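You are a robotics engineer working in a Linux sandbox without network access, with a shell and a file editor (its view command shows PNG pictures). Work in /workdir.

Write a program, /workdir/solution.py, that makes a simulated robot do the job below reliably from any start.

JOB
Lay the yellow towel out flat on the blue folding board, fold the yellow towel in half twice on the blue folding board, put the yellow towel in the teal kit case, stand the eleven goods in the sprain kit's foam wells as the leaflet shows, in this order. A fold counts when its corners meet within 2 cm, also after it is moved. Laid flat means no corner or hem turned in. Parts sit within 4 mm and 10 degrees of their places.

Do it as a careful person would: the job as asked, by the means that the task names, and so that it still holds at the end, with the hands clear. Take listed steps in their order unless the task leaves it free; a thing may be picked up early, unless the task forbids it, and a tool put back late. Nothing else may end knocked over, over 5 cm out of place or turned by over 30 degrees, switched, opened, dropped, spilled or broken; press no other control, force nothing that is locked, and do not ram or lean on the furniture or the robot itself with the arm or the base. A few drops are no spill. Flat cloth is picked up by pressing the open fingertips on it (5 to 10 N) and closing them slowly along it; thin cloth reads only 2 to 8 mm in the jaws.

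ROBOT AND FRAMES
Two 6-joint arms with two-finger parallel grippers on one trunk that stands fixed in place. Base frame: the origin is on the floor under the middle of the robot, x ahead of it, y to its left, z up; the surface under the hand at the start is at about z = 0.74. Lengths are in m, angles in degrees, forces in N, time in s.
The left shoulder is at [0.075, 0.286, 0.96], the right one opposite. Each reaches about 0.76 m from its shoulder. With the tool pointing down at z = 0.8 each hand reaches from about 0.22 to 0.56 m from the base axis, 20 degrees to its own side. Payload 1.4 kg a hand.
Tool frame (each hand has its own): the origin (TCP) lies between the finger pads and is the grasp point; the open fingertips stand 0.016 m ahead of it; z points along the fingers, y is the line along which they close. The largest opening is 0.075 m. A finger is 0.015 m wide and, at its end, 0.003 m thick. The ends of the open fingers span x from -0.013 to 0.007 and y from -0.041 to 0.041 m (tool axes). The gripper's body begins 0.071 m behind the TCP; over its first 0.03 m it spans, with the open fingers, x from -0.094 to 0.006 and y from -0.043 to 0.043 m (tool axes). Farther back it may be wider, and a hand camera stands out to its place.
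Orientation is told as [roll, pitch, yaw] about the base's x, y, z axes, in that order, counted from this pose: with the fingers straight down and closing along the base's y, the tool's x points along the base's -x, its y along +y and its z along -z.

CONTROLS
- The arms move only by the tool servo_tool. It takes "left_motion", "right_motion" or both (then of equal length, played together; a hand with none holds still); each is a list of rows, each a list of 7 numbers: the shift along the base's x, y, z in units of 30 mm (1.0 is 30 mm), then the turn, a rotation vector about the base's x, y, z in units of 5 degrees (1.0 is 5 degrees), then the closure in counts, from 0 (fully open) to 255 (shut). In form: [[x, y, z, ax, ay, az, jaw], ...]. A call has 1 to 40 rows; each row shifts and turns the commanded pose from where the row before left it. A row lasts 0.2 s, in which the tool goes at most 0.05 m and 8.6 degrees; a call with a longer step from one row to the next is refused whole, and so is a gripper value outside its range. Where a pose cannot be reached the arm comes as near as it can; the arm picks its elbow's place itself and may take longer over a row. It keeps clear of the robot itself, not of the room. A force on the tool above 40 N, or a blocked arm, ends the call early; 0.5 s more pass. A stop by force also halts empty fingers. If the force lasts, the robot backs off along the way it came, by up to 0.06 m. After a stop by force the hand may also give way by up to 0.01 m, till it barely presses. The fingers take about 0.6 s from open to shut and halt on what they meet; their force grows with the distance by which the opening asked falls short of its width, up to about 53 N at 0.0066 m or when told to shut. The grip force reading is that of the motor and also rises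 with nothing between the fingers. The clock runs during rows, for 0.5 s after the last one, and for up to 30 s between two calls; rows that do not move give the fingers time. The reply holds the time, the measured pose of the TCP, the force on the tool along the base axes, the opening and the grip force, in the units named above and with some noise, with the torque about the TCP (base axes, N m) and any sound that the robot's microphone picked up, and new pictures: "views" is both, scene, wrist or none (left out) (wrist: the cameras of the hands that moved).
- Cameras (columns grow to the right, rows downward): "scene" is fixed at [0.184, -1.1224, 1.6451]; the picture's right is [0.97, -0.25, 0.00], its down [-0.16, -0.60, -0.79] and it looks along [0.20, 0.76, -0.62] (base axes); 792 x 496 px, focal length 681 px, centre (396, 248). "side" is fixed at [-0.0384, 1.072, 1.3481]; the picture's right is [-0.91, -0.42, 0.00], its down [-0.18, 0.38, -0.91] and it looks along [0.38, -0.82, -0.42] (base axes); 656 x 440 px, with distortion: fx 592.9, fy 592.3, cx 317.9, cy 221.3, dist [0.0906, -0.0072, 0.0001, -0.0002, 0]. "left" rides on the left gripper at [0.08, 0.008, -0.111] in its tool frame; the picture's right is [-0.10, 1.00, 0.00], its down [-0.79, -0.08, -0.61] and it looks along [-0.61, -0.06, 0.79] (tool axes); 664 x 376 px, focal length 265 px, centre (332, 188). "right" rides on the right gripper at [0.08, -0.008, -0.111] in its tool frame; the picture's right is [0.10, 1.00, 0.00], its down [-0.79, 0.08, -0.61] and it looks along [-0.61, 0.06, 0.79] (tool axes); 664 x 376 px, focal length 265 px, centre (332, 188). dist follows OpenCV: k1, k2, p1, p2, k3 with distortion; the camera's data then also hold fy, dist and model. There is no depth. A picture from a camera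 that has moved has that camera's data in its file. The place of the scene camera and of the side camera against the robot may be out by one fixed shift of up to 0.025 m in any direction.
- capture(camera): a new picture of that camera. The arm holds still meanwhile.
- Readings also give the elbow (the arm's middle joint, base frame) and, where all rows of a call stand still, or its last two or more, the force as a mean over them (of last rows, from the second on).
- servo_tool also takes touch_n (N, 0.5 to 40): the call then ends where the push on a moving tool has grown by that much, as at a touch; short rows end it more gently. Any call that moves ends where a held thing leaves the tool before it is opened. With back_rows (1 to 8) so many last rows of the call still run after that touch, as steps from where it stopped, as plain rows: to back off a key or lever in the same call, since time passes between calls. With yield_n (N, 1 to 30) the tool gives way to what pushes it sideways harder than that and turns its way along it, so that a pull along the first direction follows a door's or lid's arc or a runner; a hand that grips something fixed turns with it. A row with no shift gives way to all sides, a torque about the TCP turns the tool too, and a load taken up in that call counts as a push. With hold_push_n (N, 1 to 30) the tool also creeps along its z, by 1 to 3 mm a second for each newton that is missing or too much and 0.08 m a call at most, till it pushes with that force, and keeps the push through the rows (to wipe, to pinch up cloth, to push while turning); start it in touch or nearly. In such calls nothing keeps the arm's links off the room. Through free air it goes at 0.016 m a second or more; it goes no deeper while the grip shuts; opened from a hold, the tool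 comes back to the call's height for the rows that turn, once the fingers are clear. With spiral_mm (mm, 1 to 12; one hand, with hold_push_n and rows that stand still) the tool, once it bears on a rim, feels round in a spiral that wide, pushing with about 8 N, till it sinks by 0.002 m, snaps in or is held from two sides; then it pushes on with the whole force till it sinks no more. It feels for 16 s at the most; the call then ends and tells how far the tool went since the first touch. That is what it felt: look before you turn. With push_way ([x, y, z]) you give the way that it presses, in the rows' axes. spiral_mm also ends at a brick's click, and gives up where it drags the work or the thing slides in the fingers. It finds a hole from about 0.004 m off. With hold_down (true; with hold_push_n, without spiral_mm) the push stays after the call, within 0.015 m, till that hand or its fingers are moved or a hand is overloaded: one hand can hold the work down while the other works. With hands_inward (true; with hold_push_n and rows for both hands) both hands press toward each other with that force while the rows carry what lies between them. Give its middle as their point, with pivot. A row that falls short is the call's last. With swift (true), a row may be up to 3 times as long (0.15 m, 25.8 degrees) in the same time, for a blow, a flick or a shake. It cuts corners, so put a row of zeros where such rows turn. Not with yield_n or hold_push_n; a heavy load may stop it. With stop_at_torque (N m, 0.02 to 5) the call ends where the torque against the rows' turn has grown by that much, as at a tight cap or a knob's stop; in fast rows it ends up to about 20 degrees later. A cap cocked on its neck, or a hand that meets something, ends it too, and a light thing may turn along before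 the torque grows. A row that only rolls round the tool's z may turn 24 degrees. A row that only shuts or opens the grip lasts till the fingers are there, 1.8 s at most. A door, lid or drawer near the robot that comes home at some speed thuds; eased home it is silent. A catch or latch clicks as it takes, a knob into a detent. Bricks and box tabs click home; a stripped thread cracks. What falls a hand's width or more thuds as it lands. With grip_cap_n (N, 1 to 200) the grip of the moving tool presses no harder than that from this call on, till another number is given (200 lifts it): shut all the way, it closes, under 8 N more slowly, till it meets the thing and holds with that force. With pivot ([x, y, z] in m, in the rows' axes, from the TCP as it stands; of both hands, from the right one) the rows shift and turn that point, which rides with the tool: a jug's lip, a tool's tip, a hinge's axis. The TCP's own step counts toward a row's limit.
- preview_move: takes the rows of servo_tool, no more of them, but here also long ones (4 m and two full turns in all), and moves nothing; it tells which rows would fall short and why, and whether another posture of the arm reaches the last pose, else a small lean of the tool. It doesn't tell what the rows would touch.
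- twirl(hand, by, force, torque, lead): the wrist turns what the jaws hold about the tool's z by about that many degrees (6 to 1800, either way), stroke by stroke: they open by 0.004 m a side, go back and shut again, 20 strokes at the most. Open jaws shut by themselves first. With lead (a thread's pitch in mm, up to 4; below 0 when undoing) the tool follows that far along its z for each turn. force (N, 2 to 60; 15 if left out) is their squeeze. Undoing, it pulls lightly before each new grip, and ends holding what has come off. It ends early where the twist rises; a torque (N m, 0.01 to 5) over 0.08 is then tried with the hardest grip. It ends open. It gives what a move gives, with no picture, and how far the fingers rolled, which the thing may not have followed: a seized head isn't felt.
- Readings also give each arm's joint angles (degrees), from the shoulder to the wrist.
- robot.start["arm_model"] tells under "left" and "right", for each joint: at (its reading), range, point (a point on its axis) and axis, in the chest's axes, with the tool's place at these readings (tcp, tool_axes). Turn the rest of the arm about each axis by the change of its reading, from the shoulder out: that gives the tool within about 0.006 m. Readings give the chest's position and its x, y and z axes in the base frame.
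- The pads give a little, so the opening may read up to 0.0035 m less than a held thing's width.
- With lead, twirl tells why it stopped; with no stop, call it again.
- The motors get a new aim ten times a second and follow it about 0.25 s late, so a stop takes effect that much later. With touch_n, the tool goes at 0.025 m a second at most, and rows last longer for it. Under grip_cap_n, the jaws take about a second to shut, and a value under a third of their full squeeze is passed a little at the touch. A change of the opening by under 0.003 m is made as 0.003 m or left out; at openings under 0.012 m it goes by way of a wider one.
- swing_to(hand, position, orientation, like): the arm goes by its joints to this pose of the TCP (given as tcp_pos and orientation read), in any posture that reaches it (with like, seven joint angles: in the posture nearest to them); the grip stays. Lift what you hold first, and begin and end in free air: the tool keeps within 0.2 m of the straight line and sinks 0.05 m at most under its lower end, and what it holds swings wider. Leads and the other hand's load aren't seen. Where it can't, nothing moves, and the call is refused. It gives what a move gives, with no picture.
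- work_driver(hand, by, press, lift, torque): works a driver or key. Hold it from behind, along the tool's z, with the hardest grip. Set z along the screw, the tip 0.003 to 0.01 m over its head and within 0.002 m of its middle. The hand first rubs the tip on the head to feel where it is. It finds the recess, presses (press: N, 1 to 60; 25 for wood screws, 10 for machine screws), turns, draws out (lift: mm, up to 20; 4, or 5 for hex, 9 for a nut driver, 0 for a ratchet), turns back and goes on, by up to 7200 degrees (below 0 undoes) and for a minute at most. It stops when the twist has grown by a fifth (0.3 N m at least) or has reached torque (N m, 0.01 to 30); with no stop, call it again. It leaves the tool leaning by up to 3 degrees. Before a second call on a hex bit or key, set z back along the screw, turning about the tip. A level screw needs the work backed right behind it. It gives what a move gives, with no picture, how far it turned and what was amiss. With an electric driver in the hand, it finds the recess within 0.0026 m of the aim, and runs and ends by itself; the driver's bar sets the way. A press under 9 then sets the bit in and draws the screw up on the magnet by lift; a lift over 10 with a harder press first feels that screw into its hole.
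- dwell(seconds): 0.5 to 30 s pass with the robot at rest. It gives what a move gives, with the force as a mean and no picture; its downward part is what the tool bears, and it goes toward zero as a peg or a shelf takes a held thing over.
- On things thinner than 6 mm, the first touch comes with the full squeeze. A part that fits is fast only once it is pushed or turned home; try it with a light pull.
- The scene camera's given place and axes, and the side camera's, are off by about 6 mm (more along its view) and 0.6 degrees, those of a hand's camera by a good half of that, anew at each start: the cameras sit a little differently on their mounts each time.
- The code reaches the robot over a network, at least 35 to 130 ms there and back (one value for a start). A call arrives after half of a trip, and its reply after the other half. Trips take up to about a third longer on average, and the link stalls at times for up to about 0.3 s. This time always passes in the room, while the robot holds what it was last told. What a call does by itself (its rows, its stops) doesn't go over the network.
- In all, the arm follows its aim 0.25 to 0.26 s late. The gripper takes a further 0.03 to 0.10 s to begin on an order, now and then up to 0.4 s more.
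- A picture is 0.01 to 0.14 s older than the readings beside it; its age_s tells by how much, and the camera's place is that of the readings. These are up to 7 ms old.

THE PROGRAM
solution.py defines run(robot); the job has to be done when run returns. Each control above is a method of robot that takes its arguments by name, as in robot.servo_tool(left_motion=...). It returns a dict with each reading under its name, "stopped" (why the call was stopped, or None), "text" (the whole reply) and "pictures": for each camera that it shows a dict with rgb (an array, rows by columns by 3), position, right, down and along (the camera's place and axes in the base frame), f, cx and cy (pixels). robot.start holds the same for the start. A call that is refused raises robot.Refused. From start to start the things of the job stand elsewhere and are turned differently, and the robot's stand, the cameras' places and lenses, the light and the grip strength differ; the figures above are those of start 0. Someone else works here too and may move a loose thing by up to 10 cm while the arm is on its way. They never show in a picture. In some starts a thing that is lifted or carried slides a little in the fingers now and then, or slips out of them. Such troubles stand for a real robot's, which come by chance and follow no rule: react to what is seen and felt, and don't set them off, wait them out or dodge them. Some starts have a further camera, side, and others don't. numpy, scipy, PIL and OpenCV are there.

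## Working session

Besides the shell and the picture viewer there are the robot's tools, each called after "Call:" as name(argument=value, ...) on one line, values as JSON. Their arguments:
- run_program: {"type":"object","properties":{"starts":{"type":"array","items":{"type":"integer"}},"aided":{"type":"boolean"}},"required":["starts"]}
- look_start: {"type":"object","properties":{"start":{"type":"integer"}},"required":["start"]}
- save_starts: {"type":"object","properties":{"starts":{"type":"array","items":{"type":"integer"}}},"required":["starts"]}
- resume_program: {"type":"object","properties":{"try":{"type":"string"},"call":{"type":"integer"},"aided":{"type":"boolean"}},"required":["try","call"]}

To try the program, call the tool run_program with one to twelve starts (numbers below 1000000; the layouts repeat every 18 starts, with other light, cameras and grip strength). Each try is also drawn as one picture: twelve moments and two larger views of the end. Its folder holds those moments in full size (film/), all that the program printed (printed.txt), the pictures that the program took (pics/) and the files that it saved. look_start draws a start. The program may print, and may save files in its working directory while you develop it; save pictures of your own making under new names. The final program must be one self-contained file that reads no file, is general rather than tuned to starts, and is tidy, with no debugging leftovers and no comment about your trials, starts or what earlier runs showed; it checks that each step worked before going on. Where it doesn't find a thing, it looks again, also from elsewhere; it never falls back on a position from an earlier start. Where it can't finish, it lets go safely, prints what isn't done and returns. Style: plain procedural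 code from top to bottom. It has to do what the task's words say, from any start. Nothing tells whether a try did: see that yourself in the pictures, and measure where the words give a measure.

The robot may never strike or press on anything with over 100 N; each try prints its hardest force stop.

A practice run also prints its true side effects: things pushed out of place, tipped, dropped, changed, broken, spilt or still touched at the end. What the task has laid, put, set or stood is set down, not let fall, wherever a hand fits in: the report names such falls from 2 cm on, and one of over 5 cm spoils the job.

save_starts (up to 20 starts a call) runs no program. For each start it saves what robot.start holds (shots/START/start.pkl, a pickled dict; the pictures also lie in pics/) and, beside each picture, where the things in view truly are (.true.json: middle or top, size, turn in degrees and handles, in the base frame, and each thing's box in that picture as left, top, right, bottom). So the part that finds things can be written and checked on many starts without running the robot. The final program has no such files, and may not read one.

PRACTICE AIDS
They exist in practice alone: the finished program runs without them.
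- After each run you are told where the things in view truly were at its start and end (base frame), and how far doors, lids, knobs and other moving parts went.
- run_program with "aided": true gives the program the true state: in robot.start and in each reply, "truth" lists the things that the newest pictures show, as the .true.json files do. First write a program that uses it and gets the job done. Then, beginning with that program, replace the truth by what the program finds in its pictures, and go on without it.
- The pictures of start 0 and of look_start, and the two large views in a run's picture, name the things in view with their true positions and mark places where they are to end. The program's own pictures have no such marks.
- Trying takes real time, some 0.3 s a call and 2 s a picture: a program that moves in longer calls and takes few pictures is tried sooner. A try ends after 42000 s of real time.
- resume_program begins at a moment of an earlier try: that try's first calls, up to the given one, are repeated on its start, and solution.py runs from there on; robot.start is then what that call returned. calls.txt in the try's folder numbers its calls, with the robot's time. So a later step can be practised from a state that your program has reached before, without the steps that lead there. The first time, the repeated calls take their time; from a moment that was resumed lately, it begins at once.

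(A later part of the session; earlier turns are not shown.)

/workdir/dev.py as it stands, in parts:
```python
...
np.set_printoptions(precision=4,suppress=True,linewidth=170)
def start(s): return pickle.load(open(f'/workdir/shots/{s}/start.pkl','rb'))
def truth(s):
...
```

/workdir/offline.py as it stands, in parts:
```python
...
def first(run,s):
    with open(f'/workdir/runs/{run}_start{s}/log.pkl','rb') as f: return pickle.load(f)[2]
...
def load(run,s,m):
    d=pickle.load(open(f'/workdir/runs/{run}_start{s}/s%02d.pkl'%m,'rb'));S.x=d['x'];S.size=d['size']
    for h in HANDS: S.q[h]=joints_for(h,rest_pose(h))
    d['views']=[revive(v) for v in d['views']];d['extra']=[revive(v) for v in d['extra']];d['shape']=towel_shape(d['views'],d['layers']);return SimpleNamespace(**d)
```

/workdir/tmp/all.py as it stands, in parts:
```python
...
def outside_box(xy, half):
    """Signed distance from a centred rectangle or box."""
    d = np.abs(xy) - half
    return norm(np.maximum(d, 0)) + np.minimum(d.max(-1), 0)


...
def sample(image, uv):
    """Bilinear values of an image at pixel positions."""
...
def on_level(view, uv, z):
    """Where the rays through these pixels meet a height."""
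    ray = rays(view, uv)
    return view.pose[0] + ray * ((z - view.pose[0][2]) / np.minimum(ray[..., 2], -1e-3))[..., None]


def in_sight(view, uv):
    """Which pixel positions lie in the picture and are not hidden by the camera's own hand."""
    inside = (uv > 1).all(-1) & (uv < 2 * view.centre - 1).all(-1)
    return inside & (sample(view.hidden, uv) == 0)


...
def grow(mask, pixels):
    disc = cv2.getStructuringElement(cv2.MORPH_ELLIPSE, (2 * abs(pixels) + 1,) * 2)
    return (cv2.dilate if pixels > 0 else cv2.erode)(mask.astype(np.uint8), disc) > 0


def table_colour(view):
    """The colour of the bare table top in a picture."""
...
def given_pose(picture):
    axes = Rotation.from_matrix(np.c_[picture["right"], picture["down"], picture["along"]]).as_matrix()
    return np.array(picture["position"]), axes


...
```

```bash
cd /workdir && python3 - <<'EOF'
import pickle,numpy as np,cv2
ims=[]
for s,ns in ((79,(1,2,4)),(82,(1,3,6))):
    row=[]
    for n in ns:
        d=pickle.load(open(f'runs/029_start{s}/g{n:03d}.pkl','rb'));v=d['view'];print(s,n,v['gain'],v['located'],[g.kind for g in d['goods']]);row.append(v['rgb'][...,::-1])
    ims.append(np.vstack(row))
cv2.imwrite('tmp/a.png',np.hstack(ims))
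EOF
```

```text
79 1 [256.75    256.75    234.72855] True []
79 2 [243.5     243.5     222.61502] True ['vial']
79 4 [256.75    256.75    234.72858] True ['vial', 'roll', 'box', 'vial', 'vial', 'bandage']
82 1 [256.75    256.75    254.99829] True []
82 3 [256.75   256.75   254.9983] True ['vial']
82 6 [246.625   246.62498 244.94238] True ['vial', 'vial']
```

View /workdir/tmp/a.png

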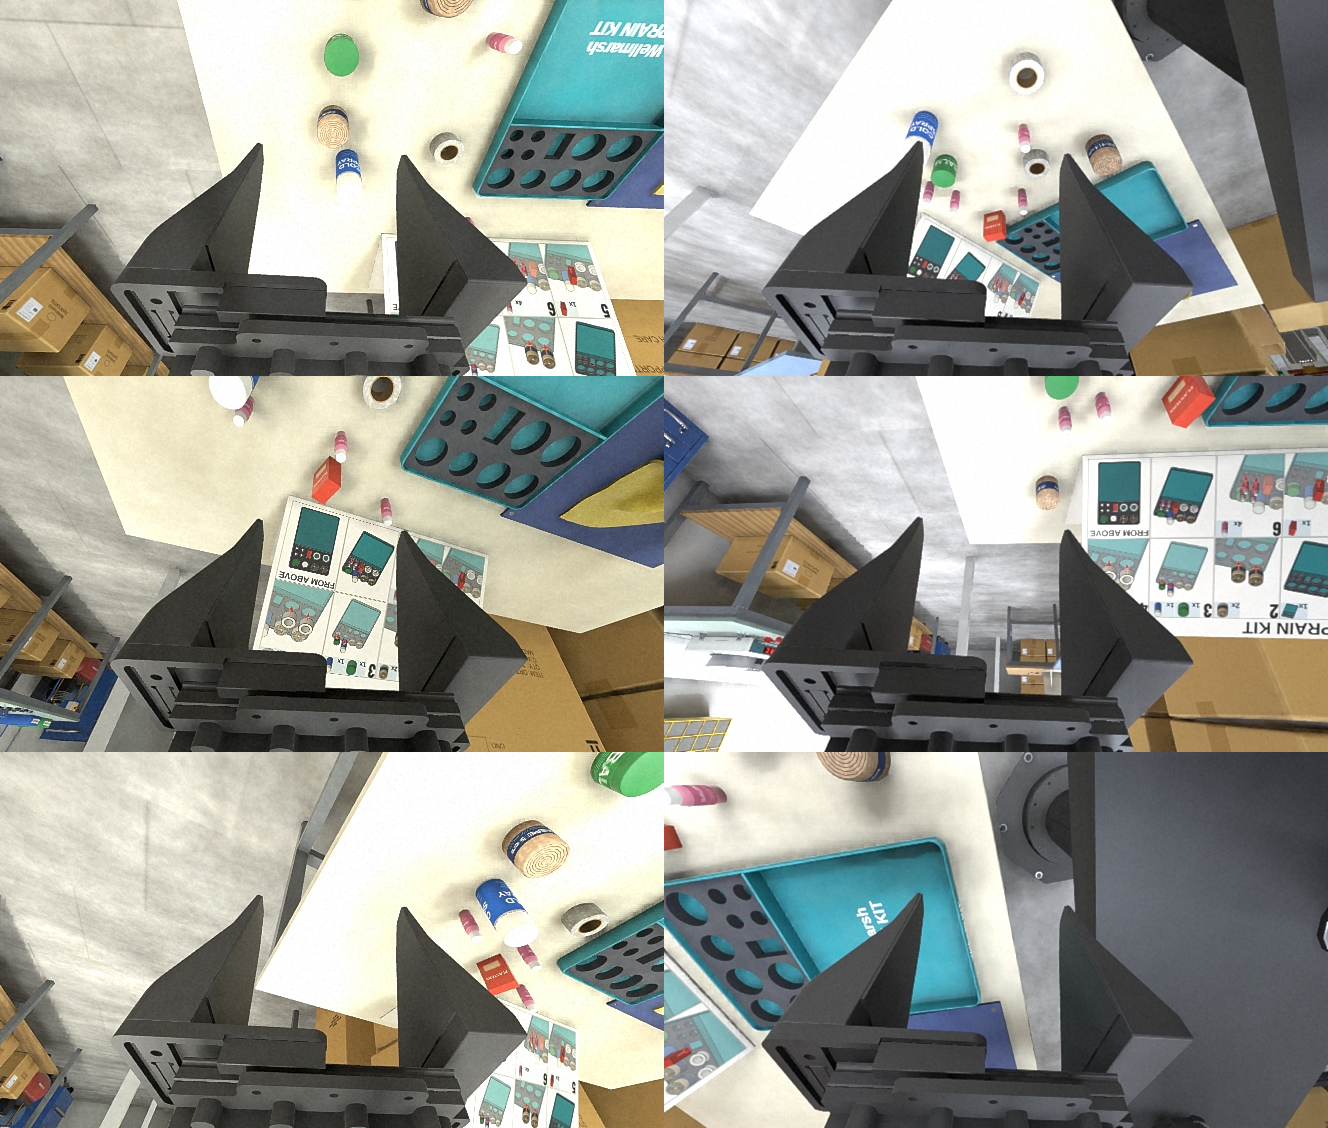

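```bash
cd /workdir && cat offline.py && sed -n 200,452p src/b_sight.py
```

```text
import sys;sys.path.insert(0,'/workdir')
exec(open('/workdir/lib.py').read())
from harness import *
import fake,glob
np.set_printoptions(precision=3,suppress=True,linewidth=220)
def first(run,s):
    with open(f'/workdir/runs/{run}_start{s}/log.pkl','rb') as f: return pickle.load(f)[2]
def boot(run,s):
    rb=SimpleNamespace(start=first(run,s));set_up(rb);begin_calibration(rb.start['pictures'])
def revive(d):
    v=SimpleNamespace(**d);v.rgb=v.rgb.astype(np.float32);v.hidden=v.hidden.astype(np.float32);v.shade=(cv2.GaussianBlur(v.rgb,(0,0),.7)+2)/v.gain.astype(np.float32);paint(v);return v
def load(run,s,m):
    d=pickle.load(open(f'/workdir/runs/{run}_start{s}/s%02d.pkl'%m,'rb'));S.x=d['x'];S.size=d['size']
    for h in HANDS: S.q[h]=joints_for(h,rest_pose(h))
    d['views']=[revive(v) for v in d['views']];d['extra']=[revive(v) for v in d['extra']];d['shape']=towel_shape(d['views'],d['layers']);return SimpleNamespace(**d)
    sight = points - view.pose[0]
    return (sight[:, :2] * normals[:, :2]).sum(1) / np.abs(sight[:, 2])


def find_rise(profiles, steps):
    """Place and size of the steepest rise in each profile."""
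    slope = profiles[:, 2:] - profiles[:, :-2]
    best, rows = slope[:, 1:-1].argmax(1) + 1, np.arange(len(slope))
    before, peak, after = slope[rows, best - 1], slope[rows, best], slope[rows, best + 1]
    shift = np.clip((before - after) / (2 * (before - 2 * peak + after) - 1e-9), -1, 1)
    return steps[best + 1] + shift * (steps[1] - steps[0]), peak


def outline_matches(view, frame, x, reach):
    """Pixels where the board's or the case's colour meets the table, each with the nearest model point."""
    half, top, colour = (BOARD_HALF, BOARD_Z, view.blue) if frame is BOARD else (CASE_HALF, RIM_Z, view.teal)
    table = grow(grow(view.bare, -2), 2)
    patches = ndimage.label(~table & (view.hidden == 0))[0]
    within = project(view, at_height(from_frame(x[frame], level_grid((0, 0), 0.8 * half, 0.02)), top))
    within = within[in_sight(view, within) & (sample(colour, within) > 0.5)].astype(int)
    counts = np.bincount(patches[within[:, 1], within[:, 0]], minlength=patches.max() + 1)
    colour = colour & (counts > 0.15 * len(within))[patches]
    border = grow(grow(colour, -1) if frame is BOARD else colour, 3) & ~table & grow(table, 1)
    uv = pixels_of(border & (view.hidden == 0))
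    local = to_frame(x[frame], on_level(view, uv, top))
    keep = np.flatnonzero(np.abs(outside_box(local, half)) < reach)
    keep = keep[::len(keep) // 120 + 1]
    uv, local = uv[keep], local[keep]
    side = np.eye(2)[(np.abs(local) - half).argmax(1)]
    normals = side * np.sign(local)
    local = local * (1 - side) + normals * half
    normals = at_height(normals, 0.0) @ rot_z(x[frame][2]).T
    points = at_height(from_frame(x[frame], local), top)
    points[edge_facing(view, points, normals) < 0, 2] = TABLE_Z + 0.001
    return at_height(local, points[:, 2]), uv, picture_normals(view, points, normals)[1], len(uv)


def rim_matches(view, frame, x, reach):
    """The sharp edges near the board's outline, or near the far side of the case's rim."""
    half, top = (BOARD_HALF, BOARD_Z) if frame is BOARD else (CASE_HALF, RIM_Z)
    local, normals = rectangle_edges(0, half, *((30, 0.96) if frame is BOARD else (16, 0.85)))
    normals = at_height(normals, 0.0) @ rot_z(x[frame][2]).T
    points = at_height(from_frame(x[frame], local), top)
    near = edge_facing(view, points, normals) < 0.03
    points[near, 2] = TABLE_Z + 0.001
    uv, across = picture_normals(view, points, normals)
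    steps = np.arange(-reach - 1.5, reach + 1.6, 0.5)
    lines = uv[:, None] + steps[:, None] * across[:, None]
    usable = in_sight(view, lines).all(1) & (sample(view.covered, uv) == 0) & ~(near & (frame is CASE))
    usable &= (sample(view.yellow, lines).max(1) == 0) & (sample(view.pale, lines[:, -1]) > 0.5)
    usable &= sample(view.pale, lines[:, 0]) < 0.5
    offset, size = find_rise(sample(view.shade[..., 0], lines), steps)
    good = usable & (size > 0.05) & (np.abs(offset) < reach)
    return at_height(local, points[:, 2])[good], (uv + across * offset[:, None])[good], across[good], usable.sum()


def well_matches(view, frame, x, reach, slide=0):
    """The edges of the empty wells, after sliding their pattern by up to `slide` pixels to its best fit."""
    parts = [well_edges(*WELLS[i]) for i in range(len(WELLS)) if i not in S.filled or len(S.filled) == len(WELLS)]
    local, normals = (np.vstack(p) for p in zip(*parts))
    points = at_height(from_frame(x[frame], local), FOAM_Z)
    uv, across = picture_normals(view, points, at_height(normals, 0.0) @ rot_z(x[frame][2]).T)
    clear = sample(view.covered, uv) == 0
    if slide:
        spots = uv[clear] + level_grid((0, 0), slide, 1.5).reshape(-1, 1, 2)
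        rise = sample(view.foamy, spots + 2.5 * across[clear]) - sample(view.foamy, spots - 2.5 * across[clear])
        votes = (np.clip(rise, -0.1, 0.1) * in_sight(view, spots)).sum(1)
        uv = uv + level_grid((0, 0), slide, 1.5).reshape(-1, 2)[votes.argmax()]
    steps = np.arange(-reach - 1.5, reach + 1.6, 0.5)
    lines = uv[:, None] + steps[:, None] * across[:, None]
    profiles = sample(view.foamy, lines)
    usable = clear & in_sight(view, lines).all(1) & (sample(view.yellow, lines).max(1) == 0)
    offset, size = find_rise(profiles, steps)
    good = usable & (size > 0.02) & (np.abs(offset) < reach)
    return at_height(local, FOAM_Z)[good], (uv + across * offset[:, None])[good], across[good], usable.sum()


def silhouette(view, good):
    """The pixels that a good covers, or would cover if nothing stood before it."""
    points = good.foot + outline_points(good.kind) @ good.axes.T
    mask = np.zeros(view.rgb.shape[:2], np.uint8)
    if ((points - view.pose[0]) @ view.pose[1][:, 2]).min() > 0.01:
        cv2.fillConvexPoly(mask, cv2.convexHull((16 * project(view, points) - 8).astype(np.int32)), 1, shift=4)
    return mask > 0


def edge_rows(view, frame, x, matches):
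    """Pixel misfits of matched edge points, with their slopes by the thing's place and the camera's motion."""
    local, uv, across, _ = matches
    points = at_height(from_frame(x[frame], local), local[:, 2])
    seen = project(view, points)
    depth = (points - view.pose[0]) @ view.pose[1][:, 2]
    slope = np.c_[across * view.f, -(across * (seen - view.centre)).sum(1)] @ view.pose[1].T / depth[:, None]
    by_place = np.c_[slope[:, :2], np.cross(points - at_height(x[frame], 0.0), slope)[:, 2]]
    by_camera = -np.c_[np.cross(points - view.pose[0], slope), slope]
    return ((seen - uv) * across).sum(1), by_place, by_camera


def camera_slopes(view, z):
    """How the camera turns and shifts with each entry of the state and the slack."""
    size = len(S.x)
    slopes = np.zeros((6, len(z)))
    for i in [*range(size)[PART[view.camera]], *range(size, len(z))]:
        nudged = z + 1e-5 * (np.arange(len(z)) == i)
        place, axes = camera_pose(view, nudged[:size], nudged[size:])
        turn = axes @ view.pose[1].T
        slopes[:, i] = np.r_[turn[2, 1], turn[0, 2], turn[1, 0], place - view.pose[0]] / 1e-5
    return slopes


def fit_view(view, stages, case_spread, looseness):
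    """Fit the state to a picture; gives the new state, its information and the share of edges that agree."""
    size = len(S.x)
    spread = S.cov.copy()
    spread[CASE, CASE] += np.diag(np.square([case_spread, case_spread, 5 * case_spread]))
    prior = np.diag(np.r_[np.zeros(size), (SLACK * looseness) ** -2.0])
    prior[:size, :size] = np.linalg.inv(spread)
    start = np.r_[S.x, np.zeros(SLACK.size)]
    z = start.copy()
    view.pose = camera_pose(view, z[:size], z[size:])
    for noise, searches in stages:
        matches = [(frame, search(view, frame, z, *limits)) for search, frame, *limits in searches]
        slopes = camera_slopes(view, z)
        for _ in range(3):
            information, pull, agree = prior.copy(), prior @ (start - z), []
            for frame, found in matches:
                misfit, by_place, by_camera = edge_rows(view, frame, z, found)
                rows = by_camera @ slopes
                rows[:, frame] = by_place
                weight = 1 / (1 + (misfit / noise) ** 2) / (2.5 * noise) ** 2
                information += rows.T * weight @ rows
                pull -= rows.T @ (weight * misfit)
                agree.append(((np.abs(misfit) < 0.8).sum(), found[3]))
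            z = z + np.linalg.solve(information, pull)
            view.pose = camera_pose(view, z[:size], z[size:])
    return z, information, np.array(agree), (z - start) @ prior @ (z - start)


def outline_stage(reach, noise):
    return noise, [(outline_matches, frame, reach) for frame in (BOARD, CASE)]


def edge_stage(reach, noise, slide=0):
    return noise, [(rim_matches, BOARD, reach), (rim_matches, CASE, reach), (well_matches, CASE, reach, slide)]


FINE_FIT = [edge_stage(4, 1.5, 9), edge_stage(3, 1), edge_stage(2.5, 0.5), edge_stage(2, 0.4)]
NEAR_FIT = [outline_stage(0.03, 6), outline_stage(0.015, 2), edge_stage(4, 2, 15)] + FINE_FIT
WIDE_FIT = [outline_stage(0.09, 25), outline_stage(0.06, 12), outline_stage(0.04, 6)] + NEAR_FIT


def locate(view):
    """Refine the view's pose and the calibration by the edges in it; tells whether they agreed."""
    size = len(S.x)
    view.located = view.case_seen = False
    view.covered = grow(sum((silhouette(view, good) for good in S.goods), view.hidden) > 0, 5).astype(np.float32)
    tries = [(FINE_FIT, 0.0002, 1)] * (view.camera in S.known)
    tries += [(WIDE_FIT, 0.0002, 1), (NEAR_FIT, 0.003, 1), (WIDE_FIT, 0.03, 1), (WIDE_FIT, 0.0002, 12)]
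    for stages, case_spread, looseness in tries:
        z, information, agree, surprise = fit_view(view, stages, case_spread, looseness)
        if agree[:, 0].sum() >= 25 and (agree[:, 0] >= 0.65 * agree[:, 1] - 8).all() and surprise < 45:
            S.x, S.cov = z[:size], np.linalg.inv(information)[:size, :size]
            view.slack, view.located, view.case_seen = z[size:], True, agree[1:, 0].sum() >= 30
            S.known.add(view.camera)
            break
    view.pose = camera_pose(view, S.x, view.slack)
    return view.located


def finger_pixels(view, x):
    """Points on the fingertips' outlines in a wrist picture, with their outward normals."""
    camera = SimpleNamespace(pose=camera_mount(view.camera, x), f=view.f, centre=view.centre)
    points, normals = [], []
    for side in (1, -1):
        for a, b in project(camera, (FINGER_EDGES + [0, opening(view.camera) / 2, 0]) * [1, side, 1]):
            points.append(np.linspace(a, b, 6))
            normals.append(np.tile(side * unit(b - a)[::-1] * [1, -1], (6, 1)))
    return np.vstack(points), np.vstack(normals)


def see_fingers(view):
    """Refine a hand camera's mount by where the empty fingers show in its picture."""
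    bright = np.log(np.minimum(view.shade.max(2), 0.5))
    uv, across = finger_pixels(view, S.x)
    slides = level_grid((0, 0), 15, 1.0).reshape(-1, 1, 2)
    rise = sample(bright, uv + slides + 2 * across) - sample(bright, uv + slides - 2 * across)
    steps = np.arange(-5, 5.1, 0.5)
    uv = uv + slides[np.clip(rise, -0.3, 0.3).sum(1).argmax()]
    offset, size = find_rise(sample(view.shade.max(2), uv[:, None] + steps[:, None] * across[:, None]), steps)
    seen, good = uv + across * offset[:, None], (size > 0.015) & (np.abs(offset) < 3.5)
    slopes = [finger_pixels(view, S.x + 1e-5 * nudge)[0] for nudge in np.eye(len(S.x))[PART[view.camera]][-6:]]
    uv = finger_pixels(view, S.x)[0]
    rows = np.zeros((len(uv), len(S.x)))
    rows[:, PART[view.camera]][:, -6:] = ((np.array(slopes) - uv) * across).sum(2).T / 1e-5
    misfit, weight = ((seen - uv) * across).sum(1), good / 1.2 ** 2
    for _ in range(4):
        cov = np.linalg.inv(np.linalg.inv(S.cov) + rows.T * weight @ rows)
        change = cov @ rows.T @ (weight * misfit)
        left = misfit - rows @ change
        weight = good / (1 + (left / 0.5) ** 2) / 1.2 ** 2
    if ((np.abs(left) < 0.8) & good).reshape(6, 6).mean(1).min() > 0.6:
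        S.x, S.cov = S.x + change, cov
        S.fingers_seen.add(view.camera)
        view.hidden = hand_outline(view.camera, opening(view.camera))


def rough_place(views, half, top, colour, yaws):
    """Slide the outline of the board or the case over the colours seen on the table."""
    step = 0.01
    grid = level_grid((0.5, 0), (0.6, 0.9), step)
    own, bare, dark = np.zeros((3,) + grid.shape[:2], np.float32)
    for view in views:
        uv = project(view, at_height(grid, top))
        own += sample(getattr(view, colour), uv) * in_sight(view, uv)
        bare += sample(view.pale, uv) * in_sight(view, uv)
        dark += sample((view.light < 0.5) & ~view.blue & ~view.teal & ~view.yellow, uv) * in_sight(view, uv)
        bare += sample(view.blue & (colour != "blue"), uv) * in_sight(view, uv)
    best = (-np.inf,)
    for yaw in yaws:
        local = to_frame(np.array([0, 0, yaw]), level_grid((0, 0), 0.32, step))
        distance = outside_box(local, half)
        inside, around = distance < 0, (distance >= 0) & (distance < 0.04)
        foam = inside & (local[..., 0] > BAY_MIDDLE[0] + BAY_HALF[0]) & (colour == "teal")
        score = cv2.filter2D(own, -1, (inside - 0.7 * foam - around).astype(np.float32))
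        score += cv2.filter2D(bare, -1, (0.3 * around - inside).astype(np.float32))
        score += cv2.filter2D(dark, -1, 0.4 * foam.astype(np.float32))
        cell = np.unravel_index(score.argmax(), score.shape)
        best = max(best, (score[cell], *grid[cell], yaw))
    if best[0] < 100:
        raise Stuck("the board or the case is not to be seen")
    return np.array(best[1:])


def begin_calibration(pictures):
    S.mount, S.lens, S.white, S.known, S.fingers_seen, S.filled = {}, {}, {}, set(), set(), set()
    S.slack, S.goods, S.held = {hand: np.zeros(6) for hand in HANDS}, [], None
    for camera in PART:
        picture = pictures[camera]
        place, axes = given_pose(picture)
        tcp, tool = read_pose(S.reply, camera) if camera in HANDS else (np.zeros(3), np.eye(3))
        S.mount[camera] = tool.T @ (place - tcp), tool.T @ axes
        S.lens[camera] = picture["f"], np.array([picture["cx"], picture["cy"]])
    S.x = np.r_[np.zeros(6), ARM_MEAN, ARM_MEAN, np.zeros(6)]
    root = np.diag(np.r_[[0.05, 0.05, 0.15] * 2, ARM_SPREAD, ARM_SPREAD, SCENE_SPREAD])
    for hand in HANDS:
        root[PART[hand], PART[hand]][SHIFT, OFFSET] = -jacobian(hand, HOME) * ARM_SPREAD[OFFSET]
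    S.cov = root @ root.T
    views = [make_view(camera, pictures[camera]) for camera in ("scene", "left", "right")]
    S.x[BOARD] = rough_place(views, BOARD_HALF, BOARD_Z, "blue", np.arange(-40, 41, 5) * DEG)
    S.x[CASE] = rough_place(views, CASE_HALF, FOAM_Z, "teal", np.arange(-180, 180, 5) * DEG)
    for view in views:
        locate(view)
    return views
```

Call:
save_starts(starts=[200,201,202,203,204,205,206,207,208,209,210,211,212,213,214,215,216,217,218,219])

```text
shots/200: start.pkl, pics/000_scene.true.json, pics/000_right.true.json, pics/000_left.true.json, pics/000_side.true.json
shots/201: start.pkl, pics/000_scene.true.json, pics/000_right.true.json, pics/000_left.true.json, pics/000_side.true.json
shots/202: start.pkl, pics/000_scene.true.json, pics/000_right.true.json, pics/000_left.true.json, pics/000_side.true.json
shots/203: start.pkl, pics/000_scene.true.json, pics/000_right.true.json, pics/000_left.true.json, pics/000_side.true.json
shots/204: start.pkl, pics/000_scene.true.json, pics/000_right.true.json, pics/000_left.true.json, pics/000_side.true.json
shots/205: start.pkl, pics/000_scene.true.json, pics/000_right.true.json, pics/000_left.true.json, pics/000_side.true.json
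shots/206: start.pkl, pics/000_scene.true.json, pics/000_right.true.json, pics/000_left.true.json, pics/000_side.true.json
shots/207: start.pkl, pics/000_scene.true.json, pics/000_right.true.json, pics/000_left.true.json, pics/000_side.true.json
shots/208: start.pkl, pics/000_scene.true.json, pics/000_right.true.json, pics/000_left.true.json, pics/000_side.true.json
shots/209: start.pkl, pics/000_scene.true.json, pics/000_right.true.json, pics/000_left.true.json, pics/000_side.true.json
shots/210: start.pkl, pics/000_scene.true.json, pics/000_right.true.json, pics/000_left.true.json, pics/000_side.true.json
shots/211: start.pkl, pics/000_scene.true.json, pics/000_right.true.json, pics/000_left.true.json, pics/000_side.true.json
shots/212: start.pkl, pics/000_scene.true.json, pics/000_right.true.json, pics/000_left.true.json, pics/000_side.true.json
shots/213: start.pkl, pics/000_scene.true.json, pics/000_right.true.json, pics/000_left.true.json, pics/000_side.true.json
shots/214: start.pkl, pics/000_scene.true.json, pics/000_right.true.json, pics/000_left.true.json, pics/000_side.true.json
shots/215: start.pkl, pics/000_scene.true.json, pics/000_right.true.json, pics/000_left.true.json, pics/000_side.true.json
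shots/216: start.pkl, pics/000_scene.true.json, pics/000_right.true.json, pics/000_left.true.json, pics/000_side.true.json
shots/217: start.pkl, pics/000_scene.true.json, pics/000_right.true.json, pics/000_left.true.json, pics/000_side.true.json
shots/218: start.pkl, pics/000_scene.true.json, pics/000_right.true.json, pics/000_left.true.json, pics/000_side.true.json
shots/219: start.pkl, pics/000_scene.true.json, pics/000_right.true.json, pics/000_left.true.json, pics/000_side.true.json
```

```bash
cd /workdir; cat > tmp/ex1.py <<'EOF'
exec(open('/workdir/gl.py').read())
import re
out=[]
for d in sorted(glob.glob('/workdir/runs/02[3689]_start*')):
    run,s=re.findall(r'(\d+)_start(\d+)',d)[0];rows=[]
    for f in sorted(glob.glob(d+'/g*.pkl'))[:70]:
        r=pickle.load(open(f,'rb'));v=SimpleNamespace(**r['view']);v.rgb=v.rgb.astype(np.float32)
        uv=np.mgrid[2:2*v.centre[0]:4,2:2*v.centre[1]:4].reshape(2,-1).T
        xy=on_level(v,uv,TABLE_Z)[:,:2];rgb=sample(v.rgb,uv[outside_box(xy-[.5,0],[.3,.6])<0])+2
        rgb=rgb[(np.abs(np.log(rgb/rgb[:,1:2])-[0,0,-.1])<[.16,1,.2]).all(1)&(rgb[:,1]>110)]
        if len(rgb)<100: continue
        t=np.median(rgb[rgb[:,1]>=np.percentile(rgb[:,1],75)],0);clip=(rgb.max(1)>253).mean();ok=rgb[(rgb.max(1)<250)];ok=ok[ok[:,1]>=np.percentile(ok[:,1],60)] if len(ok)>30 else ok
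        rows.append([*t,clip,v.rgb.mean(),*(np.median(np.log(ok/ok[:,1:2]),0)[[0,2]] if len(ok)>10 else (np.nan,np.nan)),*np.log(v.gain/v.gain[1])[[0,2]],v.gain[1]])
    if rows:
        R=np.array(rows);print(run,s,'G %3d %3d %3d'%tuple(np.percentile(R[:,1],[5,50,95])),'clip %.2f %.2f %.2f'%tuple(np.percentile(R[:,3],[5,50,95])),'mean %3d %3d'%tuple(np.percentile(R[:,4],[5,95])),'chroma %.3f %.3f sd %.3f %.3f'%(*np.nanmedian(R[:,5:7],0),*np.nanstd(R[:,5:7],0)),'used %.3f %.3f'%tuple(R[0,7:9]),'corr %.2f'%np.corrcoef(R[:,1],R[:,4])[0,1],flush=True)
EOF
python3 tmp/ex1.py
```

```text
023 18 G 218 236 252 clip 0.00 0.13 0.40 mean 103 160 chroma 0.076 -0.136 sd 0.003 0.010 used 0.070 -0.129 corr 0.57
023 19 G 196 222 253 clip 0.00 0.00 0.13 mean  94 143 chroma -0.036 -0.049 sd 0.003 0.013 used -0.035 -0.048 corr 0.41
023 21 G 200 220 242 clip 0.00 0.00 0.04 mean  93 143 chroma 0.000 -0.094 sd 0.003 0.012 used -0.002 -0.091 corr 0.52
023 23 G 190 211 233 clip 0.00 0.00 0.05 mean  90 142 chroma 0.056 -0.156 sd 0.002 0.005 used 0.059 -0.154 corr 0.59
023 24 G 183 208 231 clip 0.00 0.00 0.00 mean  81 133 chroma 0.028 -0.132 sd 0.004 0.014 used 0.030 -0.135 corr 0.64
023 26 G 146 164 184 clip 0.00 0.00 0.00 mean  68 107 chroma 0.041 -0.122 sd 0.003 0.011 used 0.046 -0.126 corr 0.63
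023 27 G 186 207 226 clip 0.00 0.00 0.01 mean  95 131 chroma 0.026 -0.119 sd 0.003 0.004 used 0.027 -0.120 corr 0.51
023 28 G 191 218 239 clip 0.00 0.00 0.07 mean  89 140 chroma 0.042 -0.157 sd 0.004 0.023 used 0.041 -0.152 corr 0.70
023 29 G 198 220 236 clip 0.00 0.00 0.08 mean  86 138 chroma 0.063 -0.127 sd 0.005 0.010 used 0.058 -0.120 corr 0.36
023 30 G 158 178 197 clip 0.00 0.00 0.00 mean  77 120 chroma 0.059 -0.182 sd 0.003 0.021 used 0.060 -0.184 corr 0.82
023 31 G 201 216 235 clip 0.00 0.00 0.05 mean  88 130 chroma 0.021 -0.112 sd 0.005 0.023 used 0.019 -0.110 corr 0.61
023 33 G 175 210 229 clip 0.00 0.00 0.03 mean  91 142 chroma 0.063 -0.143 sd 0.004 0.022 used 0.044 -0.141 corr 0.68
026 12 G 167 195 219 clip 0.00 0.00 0.00 mean  80 127 chroma -0.020 -0.088 sd 0.004 0.020 used -0.021 -0.092 corr 0.77
026 14 G 181 205 223 clip 0.00 0.00 0.00 mean  86 132 chroma 0.048 -0.115 sd 0.003 0.015 used 0.049 -0.120 corr 0.75
026 15 G 209 243 256 clip 0.00 0.05 0.32 mean 107 171 chroma 0.010 -0.065 sd 0.005 0.021 used 0.012 -0.063 corr 0.55
026 16 G 192 207 224 clip 0.00 0.00 0.00 mean  91 131 chroma 0.029 -0.170 sd 0.002 0.014 used 0.029 -0.169 corr 0.47
026 17 G 216 236 256 clip 0.00 0.02 0.24 mean  99 145 chroma 0.019 -0.110 sd 0.002 0.019 used 0.019 -0.101 corr 0.50
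026 19 G 212 238 256 clip 0.00 0.02 0.26 mean  93 150 chroma -0.036 -0.049 sd 0.003 0.009 used -0.035 -0.048 corr 0.44
026 23 G 189 207 230 clip 0.00 0.00 0.06 mean  89 137 chroma 0.055 -0.156 sd 0.003 0.005 used 0.059 -0.154 corr 0.68
026 24 G 181 202 230 clip 0.00 0.00 0.00 mean  81 123 chroma 0.026 -0.130 sd 0.004 0.016 used 0.030 -0.135 corr 0.74
026 27 G 191 206 229 clip 0.00 0.00 0.00 mean  93 130 chroma 0.026 -0.119 sd 0.002 0.004 used 0.027 -0.120 corr 0.44
026 28 G 214 239 256 clip 0.00 0.04 0.49 mean 103 165 chroma 0.037 -0.138 sd 0.007 0.020 used 0.041 -0.152 corr 0.71
026 29 G 200 221 237 clip 0.00 0.00 0.09 mean  87 147 chroma 0.063 -0.126 sd 0.004 0.010 used 0.058 -0.120 corr 0.63
026 31 G 211 233 255 clip 0.00 0.00 0.24 mean 100 149 chroma 0.015 -0.093 sd 0.004 0.017 used 0.019 -0.110 corr 0.56
028 65 G 188 205 220 clip 0.00 0.00 0.00 mean  90 135 chroma -0.002 -0.068 sd 0.002 0.009 used 0.000 -0.069 corr 0.54
028 66 G 209 233 254 clip 0.00 0.00 0.24 mean 107 159 chroma 0.031 -0.082 sd 0.003 0.018 used 0.032 -0.089 corr 0.73
028 68 G 180 197 213 clip 0.00 0.00 0.00 mean  79 129 chroma 0.034 -0.126 sd 0.003 0.013 used 0.037 -0.131 corr 0.84
028 69 G 207 238 255 clip 0.00 0.02 0.28 mean 102 164 chroma 0.036 -0.138 sd 0.004 0.019 used 0.045 -0.137 corr 0.47
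028 70 G 208 227 244 clip 0.00 0.00 0.02 mean 101 140 chroma 0.012 -0.112 sd 0.006 0.015 used 0.013 -0.118 corr 0.59
028 71 G 193 206 227 clip 0.00 0.00 0.00 mean  85 137 chroma 0.011 -0.121 sd 0.003 0.022 used 0.010 -0.123 corr 0.58
028 72 G 226 254 257 clip 0.01 0.27 0.57 mean 111 162 chroma 0.039 -0.074 sd 0.004 0.011 used 0.031 -0.062 corr 0.11
028 73 G 187 206 230 clip 0.00 0.00 0.02 mean  88 135 chroma 0.026 -0.131 sd 0.003 0.013 used 0.025 -0.135 corr 0.58
028 74 G 203 229 254 clip 0.00 0.00 0.15 mean  93 148 chroma 0.000 -0.071 sd 0.004 0.022 used 0.003 -0.078 corr 0.80
028 75 G 168 190 208 clip 0.00 0.00 0.00 mean  79 126 chroma 0.025 -0.113 sd 0.003 0.013 used 0.025 -0.109 corr 0.64
028 76 G 232 249 256 clip 0.00 0.10 0.46 mean 113 167 chroma -0.006 -0.078 sd 0.004 0.022 used -0.005 -0.063 corr 0.45
029 77 G 188 210 230 clip 0.00 0.00 0.04 mean  89 142 chroma 0.053 -0.132 sd 0.003 0.005 used 0.052 -0.129 corr 0.73
029 78 G 181 210 233 clip 0.00 0.00 0.12 mean  80 132 chroma 0.105 -0.149 sd 0.015 0.030 used 0.103 -0.153 corr 0.49
029 79 G 234 256 257 clip 0.04 0.39 0.66 mean 119 165 chroma 0.025 -0.145 sd 0.006 0.029 used 0.000 -0.090 corr 0.07
029 80 G 163 178 195 clip 0.00 0.00 0.00 mean  73 114 chroma 0.070 -0.139 sd 0.003 0.006 used 0.067 -0.135 corr 0.13
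029 81 G 214 235 256 clip 0.00 0.04 0.19 mean 102 154 chroma -0.063 -0.057 sd 0.003 0.003 used -0.060 -0.056 corr 0.64
029 82 G 218 250 256 clip 0.00 0.15 0.47 mean 103 160 chroma 0.012 -0.062 sd 0.008 0.033 used 0.000 -0.007 corr 0.44
029 83 G 192 220 241 clip 0.00 0.00 0.10 mean  92 145 chroma 0.045 -0.103 sd 0.003 0.010 used 0.042 -0.099 corr 0.39
029 84 G 183 208 228 clip 0.00 0.00 0.03 mean  91 132 chroma -0.063 -0.018 sd 0.004 0.019 used -0.057 -0.016 corr 0.77
029 85 G 178 194 212 clip 0.00 0.00 0.00 mean  81 133 chroma 0.101 -0.121 sd 0.005 0.022 used 0.102 -0.125 corr 0.35
029 86 G 199 213 231 clip 0.00 0.00 0.05 mean  84 126 chroma -0.024 -0.116 sd 0.006 0.017 used -0.023 -0.123 corr 0.37
029 87 G 174 192 208 clip 0.00 0.00 0.00 mean  78 120 chroma 0.028 -0.112 sd 0.004 0.027 used 0.028 -0.112 corr 0.51
029 88 G 195 216 234 clip 0.00 0.00 0.05 mean  98 136 chroma 0.033 -0.130 sd 0.002 0.011 used 0.034 -0.131 corr 0.47
```

```bash
cd /workdir && cat > tmp/ex2.py <<'EOF'
exec(open('/workdir/gl.py').read())
import re
for d in sorted(glob.glob('/workdir/runs/029_start*'))+['/workdir/runs/028_start72','/workdir/runs/028_start76']:
    run,s=re.findall(r'(\d+)_start(\d+)',d)[0];A=[];per=[];fing=[]
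    for f in sorted(glob.glob(d+'/g*.pkl'))[:50]:
        r=pickle.load(open(f,'rb'));v=SimpleNamespace(**r['view']);v.rgb=v.rgb.astype(np.float32);v.hidden=v.hidden.astype(np.float32)
        uv=np.mgrid[2:2*v.centre[0]:4,2:2*v.centre[1]:4].reshape(2,-1).T
        xy=on_level(v,uv,TABLE_Z)[:,:2];rgb=sample(cv2.blur(v.rgb,(3,3)),uv[(outside_box(xy-[.38,0],[.18,.55])<0)&in_sight(v,uv)])+2
        rgb=rgb[(np.abs(np.log(rgb/rgb[:,1:2])-[0,0,-.1])<[.16,1,.2]).all(1)&(rgb[:,1]>90)&(rgb.max(1)<250)]
        A.append(rgb)
        if len(rgb)>100: ok=rgb[rgb[:,1]>=np.percentile(rgb[:,1],60)];per.append(np.median(np.log(ok/ok[:,1:2]),0)[[0,2]])
        fg=v.rgb[grow(v.hidden>0,-12)].mean(0);fing.append([*np.log(fg/fg[1])[[0,2]],fg[1]])
    A=np.vstack(A);L=np.log(A/A[:,1:2]);per=np.array(per);fing=np.array(fing)
    print(run,s,' '.join('%d:%.3f'%(g,np.median(L[m,2])) for g in range(100,260,25) for m in [np.abs(A[:,1]-g)<12] if m.sum()>50),'| per',np.median(per,0),per.std(0),'| finger',np.median(fing,0)-np.r_[np.median(per,0),0],fing.std(0),flush=True)
EOF
python3 tmp/ex2.py
```

```text
029 77 100:-0.114 125:-0.140 150:-0.142 175:-0.134 200:-0.132 225:-0.128 250:-0.004 | per [ 0.051 -0.127] [0.035 0.045] | finger [-0.015  0.052 53.464] [0.021 0.025 8.022]
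029 78 100:-0.158 125:-0.153 150:-0.160 175:-0.159 200:-0.156 225:-0.152 250:-0.030 | per [ 0.107 -0.154] [0.031 0.049] | finger [-0.017  0.019 51.112] [0.035 0.029 5.419]
029 79 100:0.009 125:-0.052 150:-0.139 175:-0.103 200:-0.137 225:-0.143 250:-0.142 | per [ 0.023 -0.142] [0.005 0.02 ] | finger [ 0.003  0.04  70.127] [0.028 0.045 8.998]
029 80 100:-0.148 125:-0.159 150:-0.143 175:-0.140 200:-0.133 225:-0.012 | per [ 0.071 -0.141] [0.002 0.007] | finger [-0.033  0.065 40.27 ] [0.021 0.028 4.534]
029 81 100:0.061 125:-0.040 150:-0.045 175:-0.056 200:-0.058 225:-0.058 250:-0.057 | per [-0.065 -0.056] [0.004 0.005] | finger [-0.061  0.049 60.418] [0.029 0.03  4.758]
029 82 100:0.048 125:-0.005 150:0.003 175:0.005 200:-0.057 225:-0.062 250:-0.059 | per [ 0.011 -0.06 ] [0.006 0.027] | finger [ 0.003  0.047 66.584] [0.026 0.043 6.622]
029 83 100:-0.078 125:-0.098 150:-0.108 175:-0.107 200:-0.107 225:-0.104 250:-0.075 | per [ 0.045 -0.104] [0.004 0.01 ] | finger [-0.023  0.069 50.573] [0.034 0.025 8.072]
029 84 100:-0.000 125:-0.026 150:-0.024 175:-0.023 200:-0.023 225:-0.018 250:0.011 | per [-0.063 -0.018] [0.014 0.055] | finger [-0.072  0.074 51.282] [0.02  0.014 3.991]
029 85 100:-0.095 125:-0.130 150:-0.127 175:-0.124 200:-0.121 225:-0.011 250:-0.007 | per [ 0.1   -0.118] [0.038 0.049] | finger [-0.035  0.043 48.516] [0.032 0.029 4.31 ]
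029 86 100:-0.102 125:-0.121 150:-0.117 175:-0.117 200:-0.117 225:-0.113 250:0.002 | per [-0.025 -0.116] [0.026 0.046] | finger [-0.057  0.04  52.858] [0.029 0.027 4.863]
029 87 100:-0.107 125:-0.142 150:-0.129 175:-0.120 200:-0.118 225:0.003 | per [ 0.025 -0.114] [0.044 0.059] | finger [-0.036  0.045 45.294] [0.027 0.023 3.758]
029 88 100:-0.068 125:-0.139 150:-0.141 175:-0.133 200:-0.133 225:-0.132 250:-0.016 | per [ 0.034 -0.133] [0.027 0.044] | finger [-0.036  0.047 54.206] [0.033 0.029 4.394]
028 72 100:0.073 125:-0.057 150:-0.072 175:-0.076 200:-0.077 225:-0.075 250:-0.067 | per [ 0.037 -0.07 ] [0.015 0.051] | finger [-0.019  0.035 69.374] [0.021 0.031 4.814]
028 76 100:0.069 125:-0.096 150:-0.091 175:-0.082 200:-0.082 225:-0.079 250:-0.072 | per [-0.004 -0.078] [0.02  0.036] | finger [-0.033  0.053 61.136] [0.02  0.036 4.761]
```

```bash
cd /workdir && cat > tmp/ex3.py <<'EOF'
exec(open('/workdir/gl.py').read())
import re
L=[('sh',int(d.split('/')[-1])) for d in glob.glob('/workdir/shots/*')]+[(r,int(s)) for d in glob.glob('/workdir/runs/02[3-9]_start*') for r,s in re.findall(r'(\d+)_start(\d+)',d)]
seen=set()
for run,s in sorted(L,key=lambda t:t[1]):
    if s in seen: continue
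    seen.add(s);st=pickle.load(open(f'/workdir/shots/{s}/start.pkl','rb')) if run=='sh' else first(run,s);o=[]
    for cam in ('scene','left','right'):
        p=st['pictures'][cam];v=SimpleNamespace(rgb=p['rgb'].astype(np.float32),pose=given_pose(p),f=p['f'],centre=np.array([p['cx'],p['cy']]))
        uv=np.mgrid[2:2*v.centre[0]:4,2:2*v.centre[1]:4].reshape(2,-1).T
        xy=on_level(v,uv,TABLE_Z)[:,:2];rgb=sample(cv2.blur(v.rgb,(3,3)),uv[(outside_box(xy-[.38,0],[.18,.55])<0)])+2
        rgb=rgb[(np.abs(np.log(rgb/rgb[:,1:2])-[0,0,-.1])<[.2,1,.24]).all(1)&(rgb[:,1]>90)]
        ok=rgb[rgb.max(1)<250];n=len(ok);ok=ok[ok[:,1]>=np.percentile(ok[:,1],50)];c=np.log(ok/ok[:,1:2])[:,[0,2]];old=table_colour(v);old=np.log(old/old[1])[[0,2]] if old is not None else np.zeros(2)
        o.append('G%3d clip%3d n%4d %+.3f %+.3f iq%2d d%+3d%+3d'%(np.percentile(rgb[:,1],87),100*(rgb.max(1)>=250).mean(),n,*np.median(c,0),1000*np.subtract(*np.percentile(c[:,1],[75,25])),*(1000*(old-np.median(c,0)))))
    if max(int(x.split('clip')[1][:3]) for x in o)>3 or max(abs(int(y)) for x in o for y in re.findall(r'[+-]\d+',x.split('d')[1]))>15: print(s,' | '.join(o))
print(len(seen))
EOF
python3 tmp/ex3.py
```

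```text
0 G223 clip  5 n2101 +0.009 -0.093 iq10 d -1 +2 | G219 clip  0 n3956 -0.041 -0.077 iq10 d -2 +2 | G236 clip  0 n2960 -0.058 -0.048 iq 9 d -1 +5
2 G225 clip  0 n2266 +0.041 -0.145 iq15 d -6+24 | G232 clip  1 n1470 -0.030 -0.119 iq 9 d -3 +6 | G234 clip  0 n4279 -0.030 -0.109 iq10 d -1 +5
4 G241 clip 23 n1726 +0.065 -0.137 iq14 d-19+28 | G213 clip  0 n1910 +0.061 -0.190 iq15 d -5+10 | G219 clip  0 n3010 +0.067 -0.150 iq14 d -8+13
7 G211 clip  0 n1549 -0.035 -0.020 iq 7 d -2+21 | G178 clip  0 n1048 -0.051 -0.020 iq10 d +1 +9 | G212 clip  0 n4638 -0.010 -0.042 iq 5 d +0 +0
8 G247 clip 27 n2078 +0.072 -0.136 iq10 d-28+31 | G197 clip  0 n2054 +0.059 -0.149 iq 9 d -4 +3 | G219 clip  0 n3415 +0.016 -0.109 iq 8 d -3 +8
10 G192 clip  0 n1133 +0.038 -0.138 iq 9 d -6+16 | G193 clip  0 n1432 -0.013 -0.092 iq 8 d +1 +3 | G218 clip  0 n4876 +0.021 -0.132 iq 6 d +0 +0
11 G209 clip  0 n2927 -0.039 -0.034 iq 6 d +0 +5 | G168 clip  0 n1958 -0.034 -0.040 iq15 d -1+16 | G205 clip  0 n4084 +0.026 -0.084 iq 6 d +0 +1
13 G233 clip  0 n2080 +0.049 -0.117 iq17 d -4 +7 | G208 clip  0 n2758 +0.029 -0.131 iq 9 d-11 +8 | G248 clip 27 n2664 +0.039 -0.126 iq 7 d-12+18
15 G229 clip  0 n1515 -0.005 -0.078 iq 8 d +0+11 | G228 clip  0 n2355 +0.017 -0.078 iq 8 d -8+31 | G236 clip  0 n3556 +0.013 -0.076 iq 9 d +0+12
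17 G241 clip  0 n2465 -0.005 -0.070 iq15 d -1+11 | G218 clip  0 n1257 +0.001 -0.107 iq15 d -6+19 | G244 clip 12 n3877 +0.022 -0.115 iq 7 d -2+14
18 G200 clip  0 n2671 +0.045 -0.132 iq14 d -6+14 | G201 clip  0 n2462 +0.048 -0.127 iq17 d -5+12 | G234 clip 15 n2434 +0.079 -0.138 iq 6 d -9 +8
23 G202 clip  0 n2666 +0.044 -0.110 iq 8 d -1+16 | G187 clip  0 n1879 +0.029 -0.135 iq10 d -1 +6 | G215 clip  0 n2597 +0.058 -0.157 iq 7 d +0 +3
29 G230 clip  0 n2719 +0.022 -0.085 iq15 d -3 +9 | G217 clip  0 n2771 +0.031 -0.156 iq 9 d -6+12 | G232 clip  7 n3720 +0.062 -0.130 iq10 d -3 +9
30 G188 clip  0 n1722 +0.029 -0.132 iq16 d -2+22 | G175 clip  0 n2222 +0.050 -0.153 iq 8 d -3+15 | G179 clip  0 n3397 +0.064 -0.186 iq 6 d -3 +2
31 G253 clip 29 n1471 +0.015 -0.114 iq15 d-13+31 | G236 clip  0 n2936 +0.023 -0.124 iq16 d -1+12 | G210 clip  0 n3626 +0.020 -0.115 iq10 d -1 +4
33 G249 clip 45 n1349 +0.095 -0.160 iq10 d-68+10 | G190 clip  0 n2111 +0.097 -0.178 iq11 d-11+25 | G244 clip 29 n2876 +0.072 -0.148 iq 7 d-28 +7
41 G182 clip  0 n2579 +0.029 -0.125 iq 9 d +0 +6 | G199 clip  0 n2537 +0.065 -0.135 iq10 d -4 +6 | G214 clip  4 n2731 +0.129 -0.185 iq 9 d +0 +3
42 G188 clip  0 n3143 +0.013 -0.103 iq 8 d -1 +2 | G193 clip  0 n1932 -0.078 -0.049 iq 7 d +0 +4 | G240 clip  5 n4585 +0.014 -0.110 iq 6 d +0 +0
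43 G208 clip  0 n3411 +0.023 -0.091 iq 8 d -2 +6 | G199 clip  0 n 483 +0.070 -0.131 iq125 d +6 +0 | G242 clip 12 n4013 +0.028 -0.114 iq 6 d -1 +1
44 G212 clip  0 n2780 +0.035 -0.088 iq23 d +1+33 | G219 clip  1 n2162 +0.000 -0.081 iq13 d +0 -1 | G226 clip  0 n3619 -0.011 -0.086 iq14 d -4+21
65 G222 clip  0 n2665 +0.020 -0.108 iq 7 d +0 +7 | G192 clip  0 n1933 +0.089 -0.144 iq15 d -8+19 | G219 clip  0 n4148 -0.000 -0.072 iq 6 d +0 +2
66 G242 clip  8 n1917 +0.008 -0.064 iq 8 d -6+18 | G208 clip  0 n2242 +0.059 -0.092 iq 8 d -6+12 | G204 clip  0 n3225 +0.035 -0.091 iq 8 d -3 +2
69 G205 clip  0 n2393 +0.111 -0.194 iq 8 d -2+12 | G242 clip 14 n2303 +0.043 -0.157 iq 8 d -7+24 | G204 clip  0 n3595 +0.049 -0.155 iq 8 d -4+18
70 G256 clip 41 n1243 +0.050 -0.122 iq11 d-46+30 | G192 clip  0 n1921 +0.028 -0.131 iq14 d -5 +9 | G225 clip  0 n3800 +0.017 -0.124 iq10 d -4 +6
72 G205 clip  0 n2014 +0.030 -0.076 iq10 d -1 +3 | G230 clip  4 n3861 +0.023 -0.094 iq12 d -2+10 | G243 clip 17 n2322 +0.043 -0.080 iq 5 d-11+17
73 G254 clip 21 n1904 +0.001 -0.134 iq 9 d +0+12 | G207 clip  0 n2040 +0.045 -0.163 iq 9 d -9+13 | G181 clip  0 n3295 +0.028 -0.143 iq 6 d -2 +7
75 G188 clip  0 n1577 +0.027 -0.119 iq10 d -3+22 | G188 clip  0 n2038 -0.023 -0.096 iq 6 d +0 +1 | G209 clip  0 n3697 +0.025 -0.111 iq 9 d +0 +2
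76 G240 clip  3 n1739 -0.012 -0.078 iq10 d +2+11 | G194 clip  0 n2252 +0.011 -0.098 iq17 d -4 +0 | G241 clip  4 n2995 -0.003 -0.075 iq10 d -2+11
78 G240 clip 19 n1319 +0.068 -0.134 iq11 d-16+16 | G227 clip  0 n1141 +0.025 -0.126 iq 7 d-13+15 | G211 clip  0 n4692 +0.105 -0.155 iq 7 d -1 +2
79 G227 clip  0 n2763 +0.017 -0.137 iq11 d -3 +9 | G206 clip  0 n1006 +0.015 -0.125 iq 9 d -6 +8 | G256 clip 46 n2535 +0.024 -0.142 iq12 d-24+52
82 G236 clip  0 n2257 -0.001 -0.047 iq13 d +0+11 | G217 clip  0 n3345 +0.015 -0.058 iq 7 d +0 +3 | G256 clip 32 n3294 +0.013 -0.062 iq 7 d-12+54
83 G228 clip  0 n2573 +0.042 -0.108 iq12 d -2+11 | G227 clip  7 n1879 +0.054 -0.144 iq 8 d-11 +9 | G224 clip  0 n4193 +0.045 -0.105 iq 9 d -2 +5
84 G234 clip  0 n2612 -0.054 -0.053 iq 9 d -3+11 | G254 clip 19 n1910 -0.027 -0.056 iq11 d +9+27 | G210 clip  0 n3045 -0.058 -0.023 iq 9 d +0 +6
87 G173 clip  0 n2697 +0.024 -0.115 iq 5 d -2 +2 | G175 clip  0 n1617 +0.068 -0.133 iq 8 d-11+26 | G185 clip  0 n3833 +0.031 -0.120 iq 6 d -3 +8
201 G247 clip 25 n2756 +0.053 -0.110 iq 6 d-37+11 | G216 clip  0 n1287 -0.004 -0.089 iq14 d +0 +0 | G223 clip  0 n3732 +0.001 -0.084 iq10 d +3 +0
206 G197 clip  0 n2635 +0.019 -0.113 iq 8 d -4+21 | G179 clip  0 n1951 +0.009 -0.124 iq 6 d +0 +6 | G205 clip  0 n3307 +0.037 -0.132 iq 7 d -2 +4
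213 G188 clip  0 n1222 +0.018 -0.136 iq108 d -2+27 | G200 clip  0 n2465 +0.032 -0.154 iq 8 d -8+15 | G177 clip  0 n4052 +0.021 -0.146 iq 6 d -3 +5
214 G248 clip 31 n1918 +0.035 -0.126 iq11 d -5+16 | G223 clip  0 n2208 +0.012 -0.111 iq13 d -4 +5 | G231 clip  0 n3899 +0.037 -0.114 iq10 d -2 +5
217 G228 clip  8 n2482 +0.081 -0.155 iq10 d -4+18 | G204 clip  0 n1901 +0.063 -0.145 iq 8 d-10+16 | G212 clip  0 n3420 +0.017 -0.126 iq 9 d -3 +7
218 G232 clip  6 n2277 +0.047 -0.120 iq 9 d -4 +7 | G207 clip  0 n1570 +0.016 -0.125 iq 7 d -5 +8 | G224 clip  0 n4552 +0.039 -0.124 iq 8 d -2 +0
86
```

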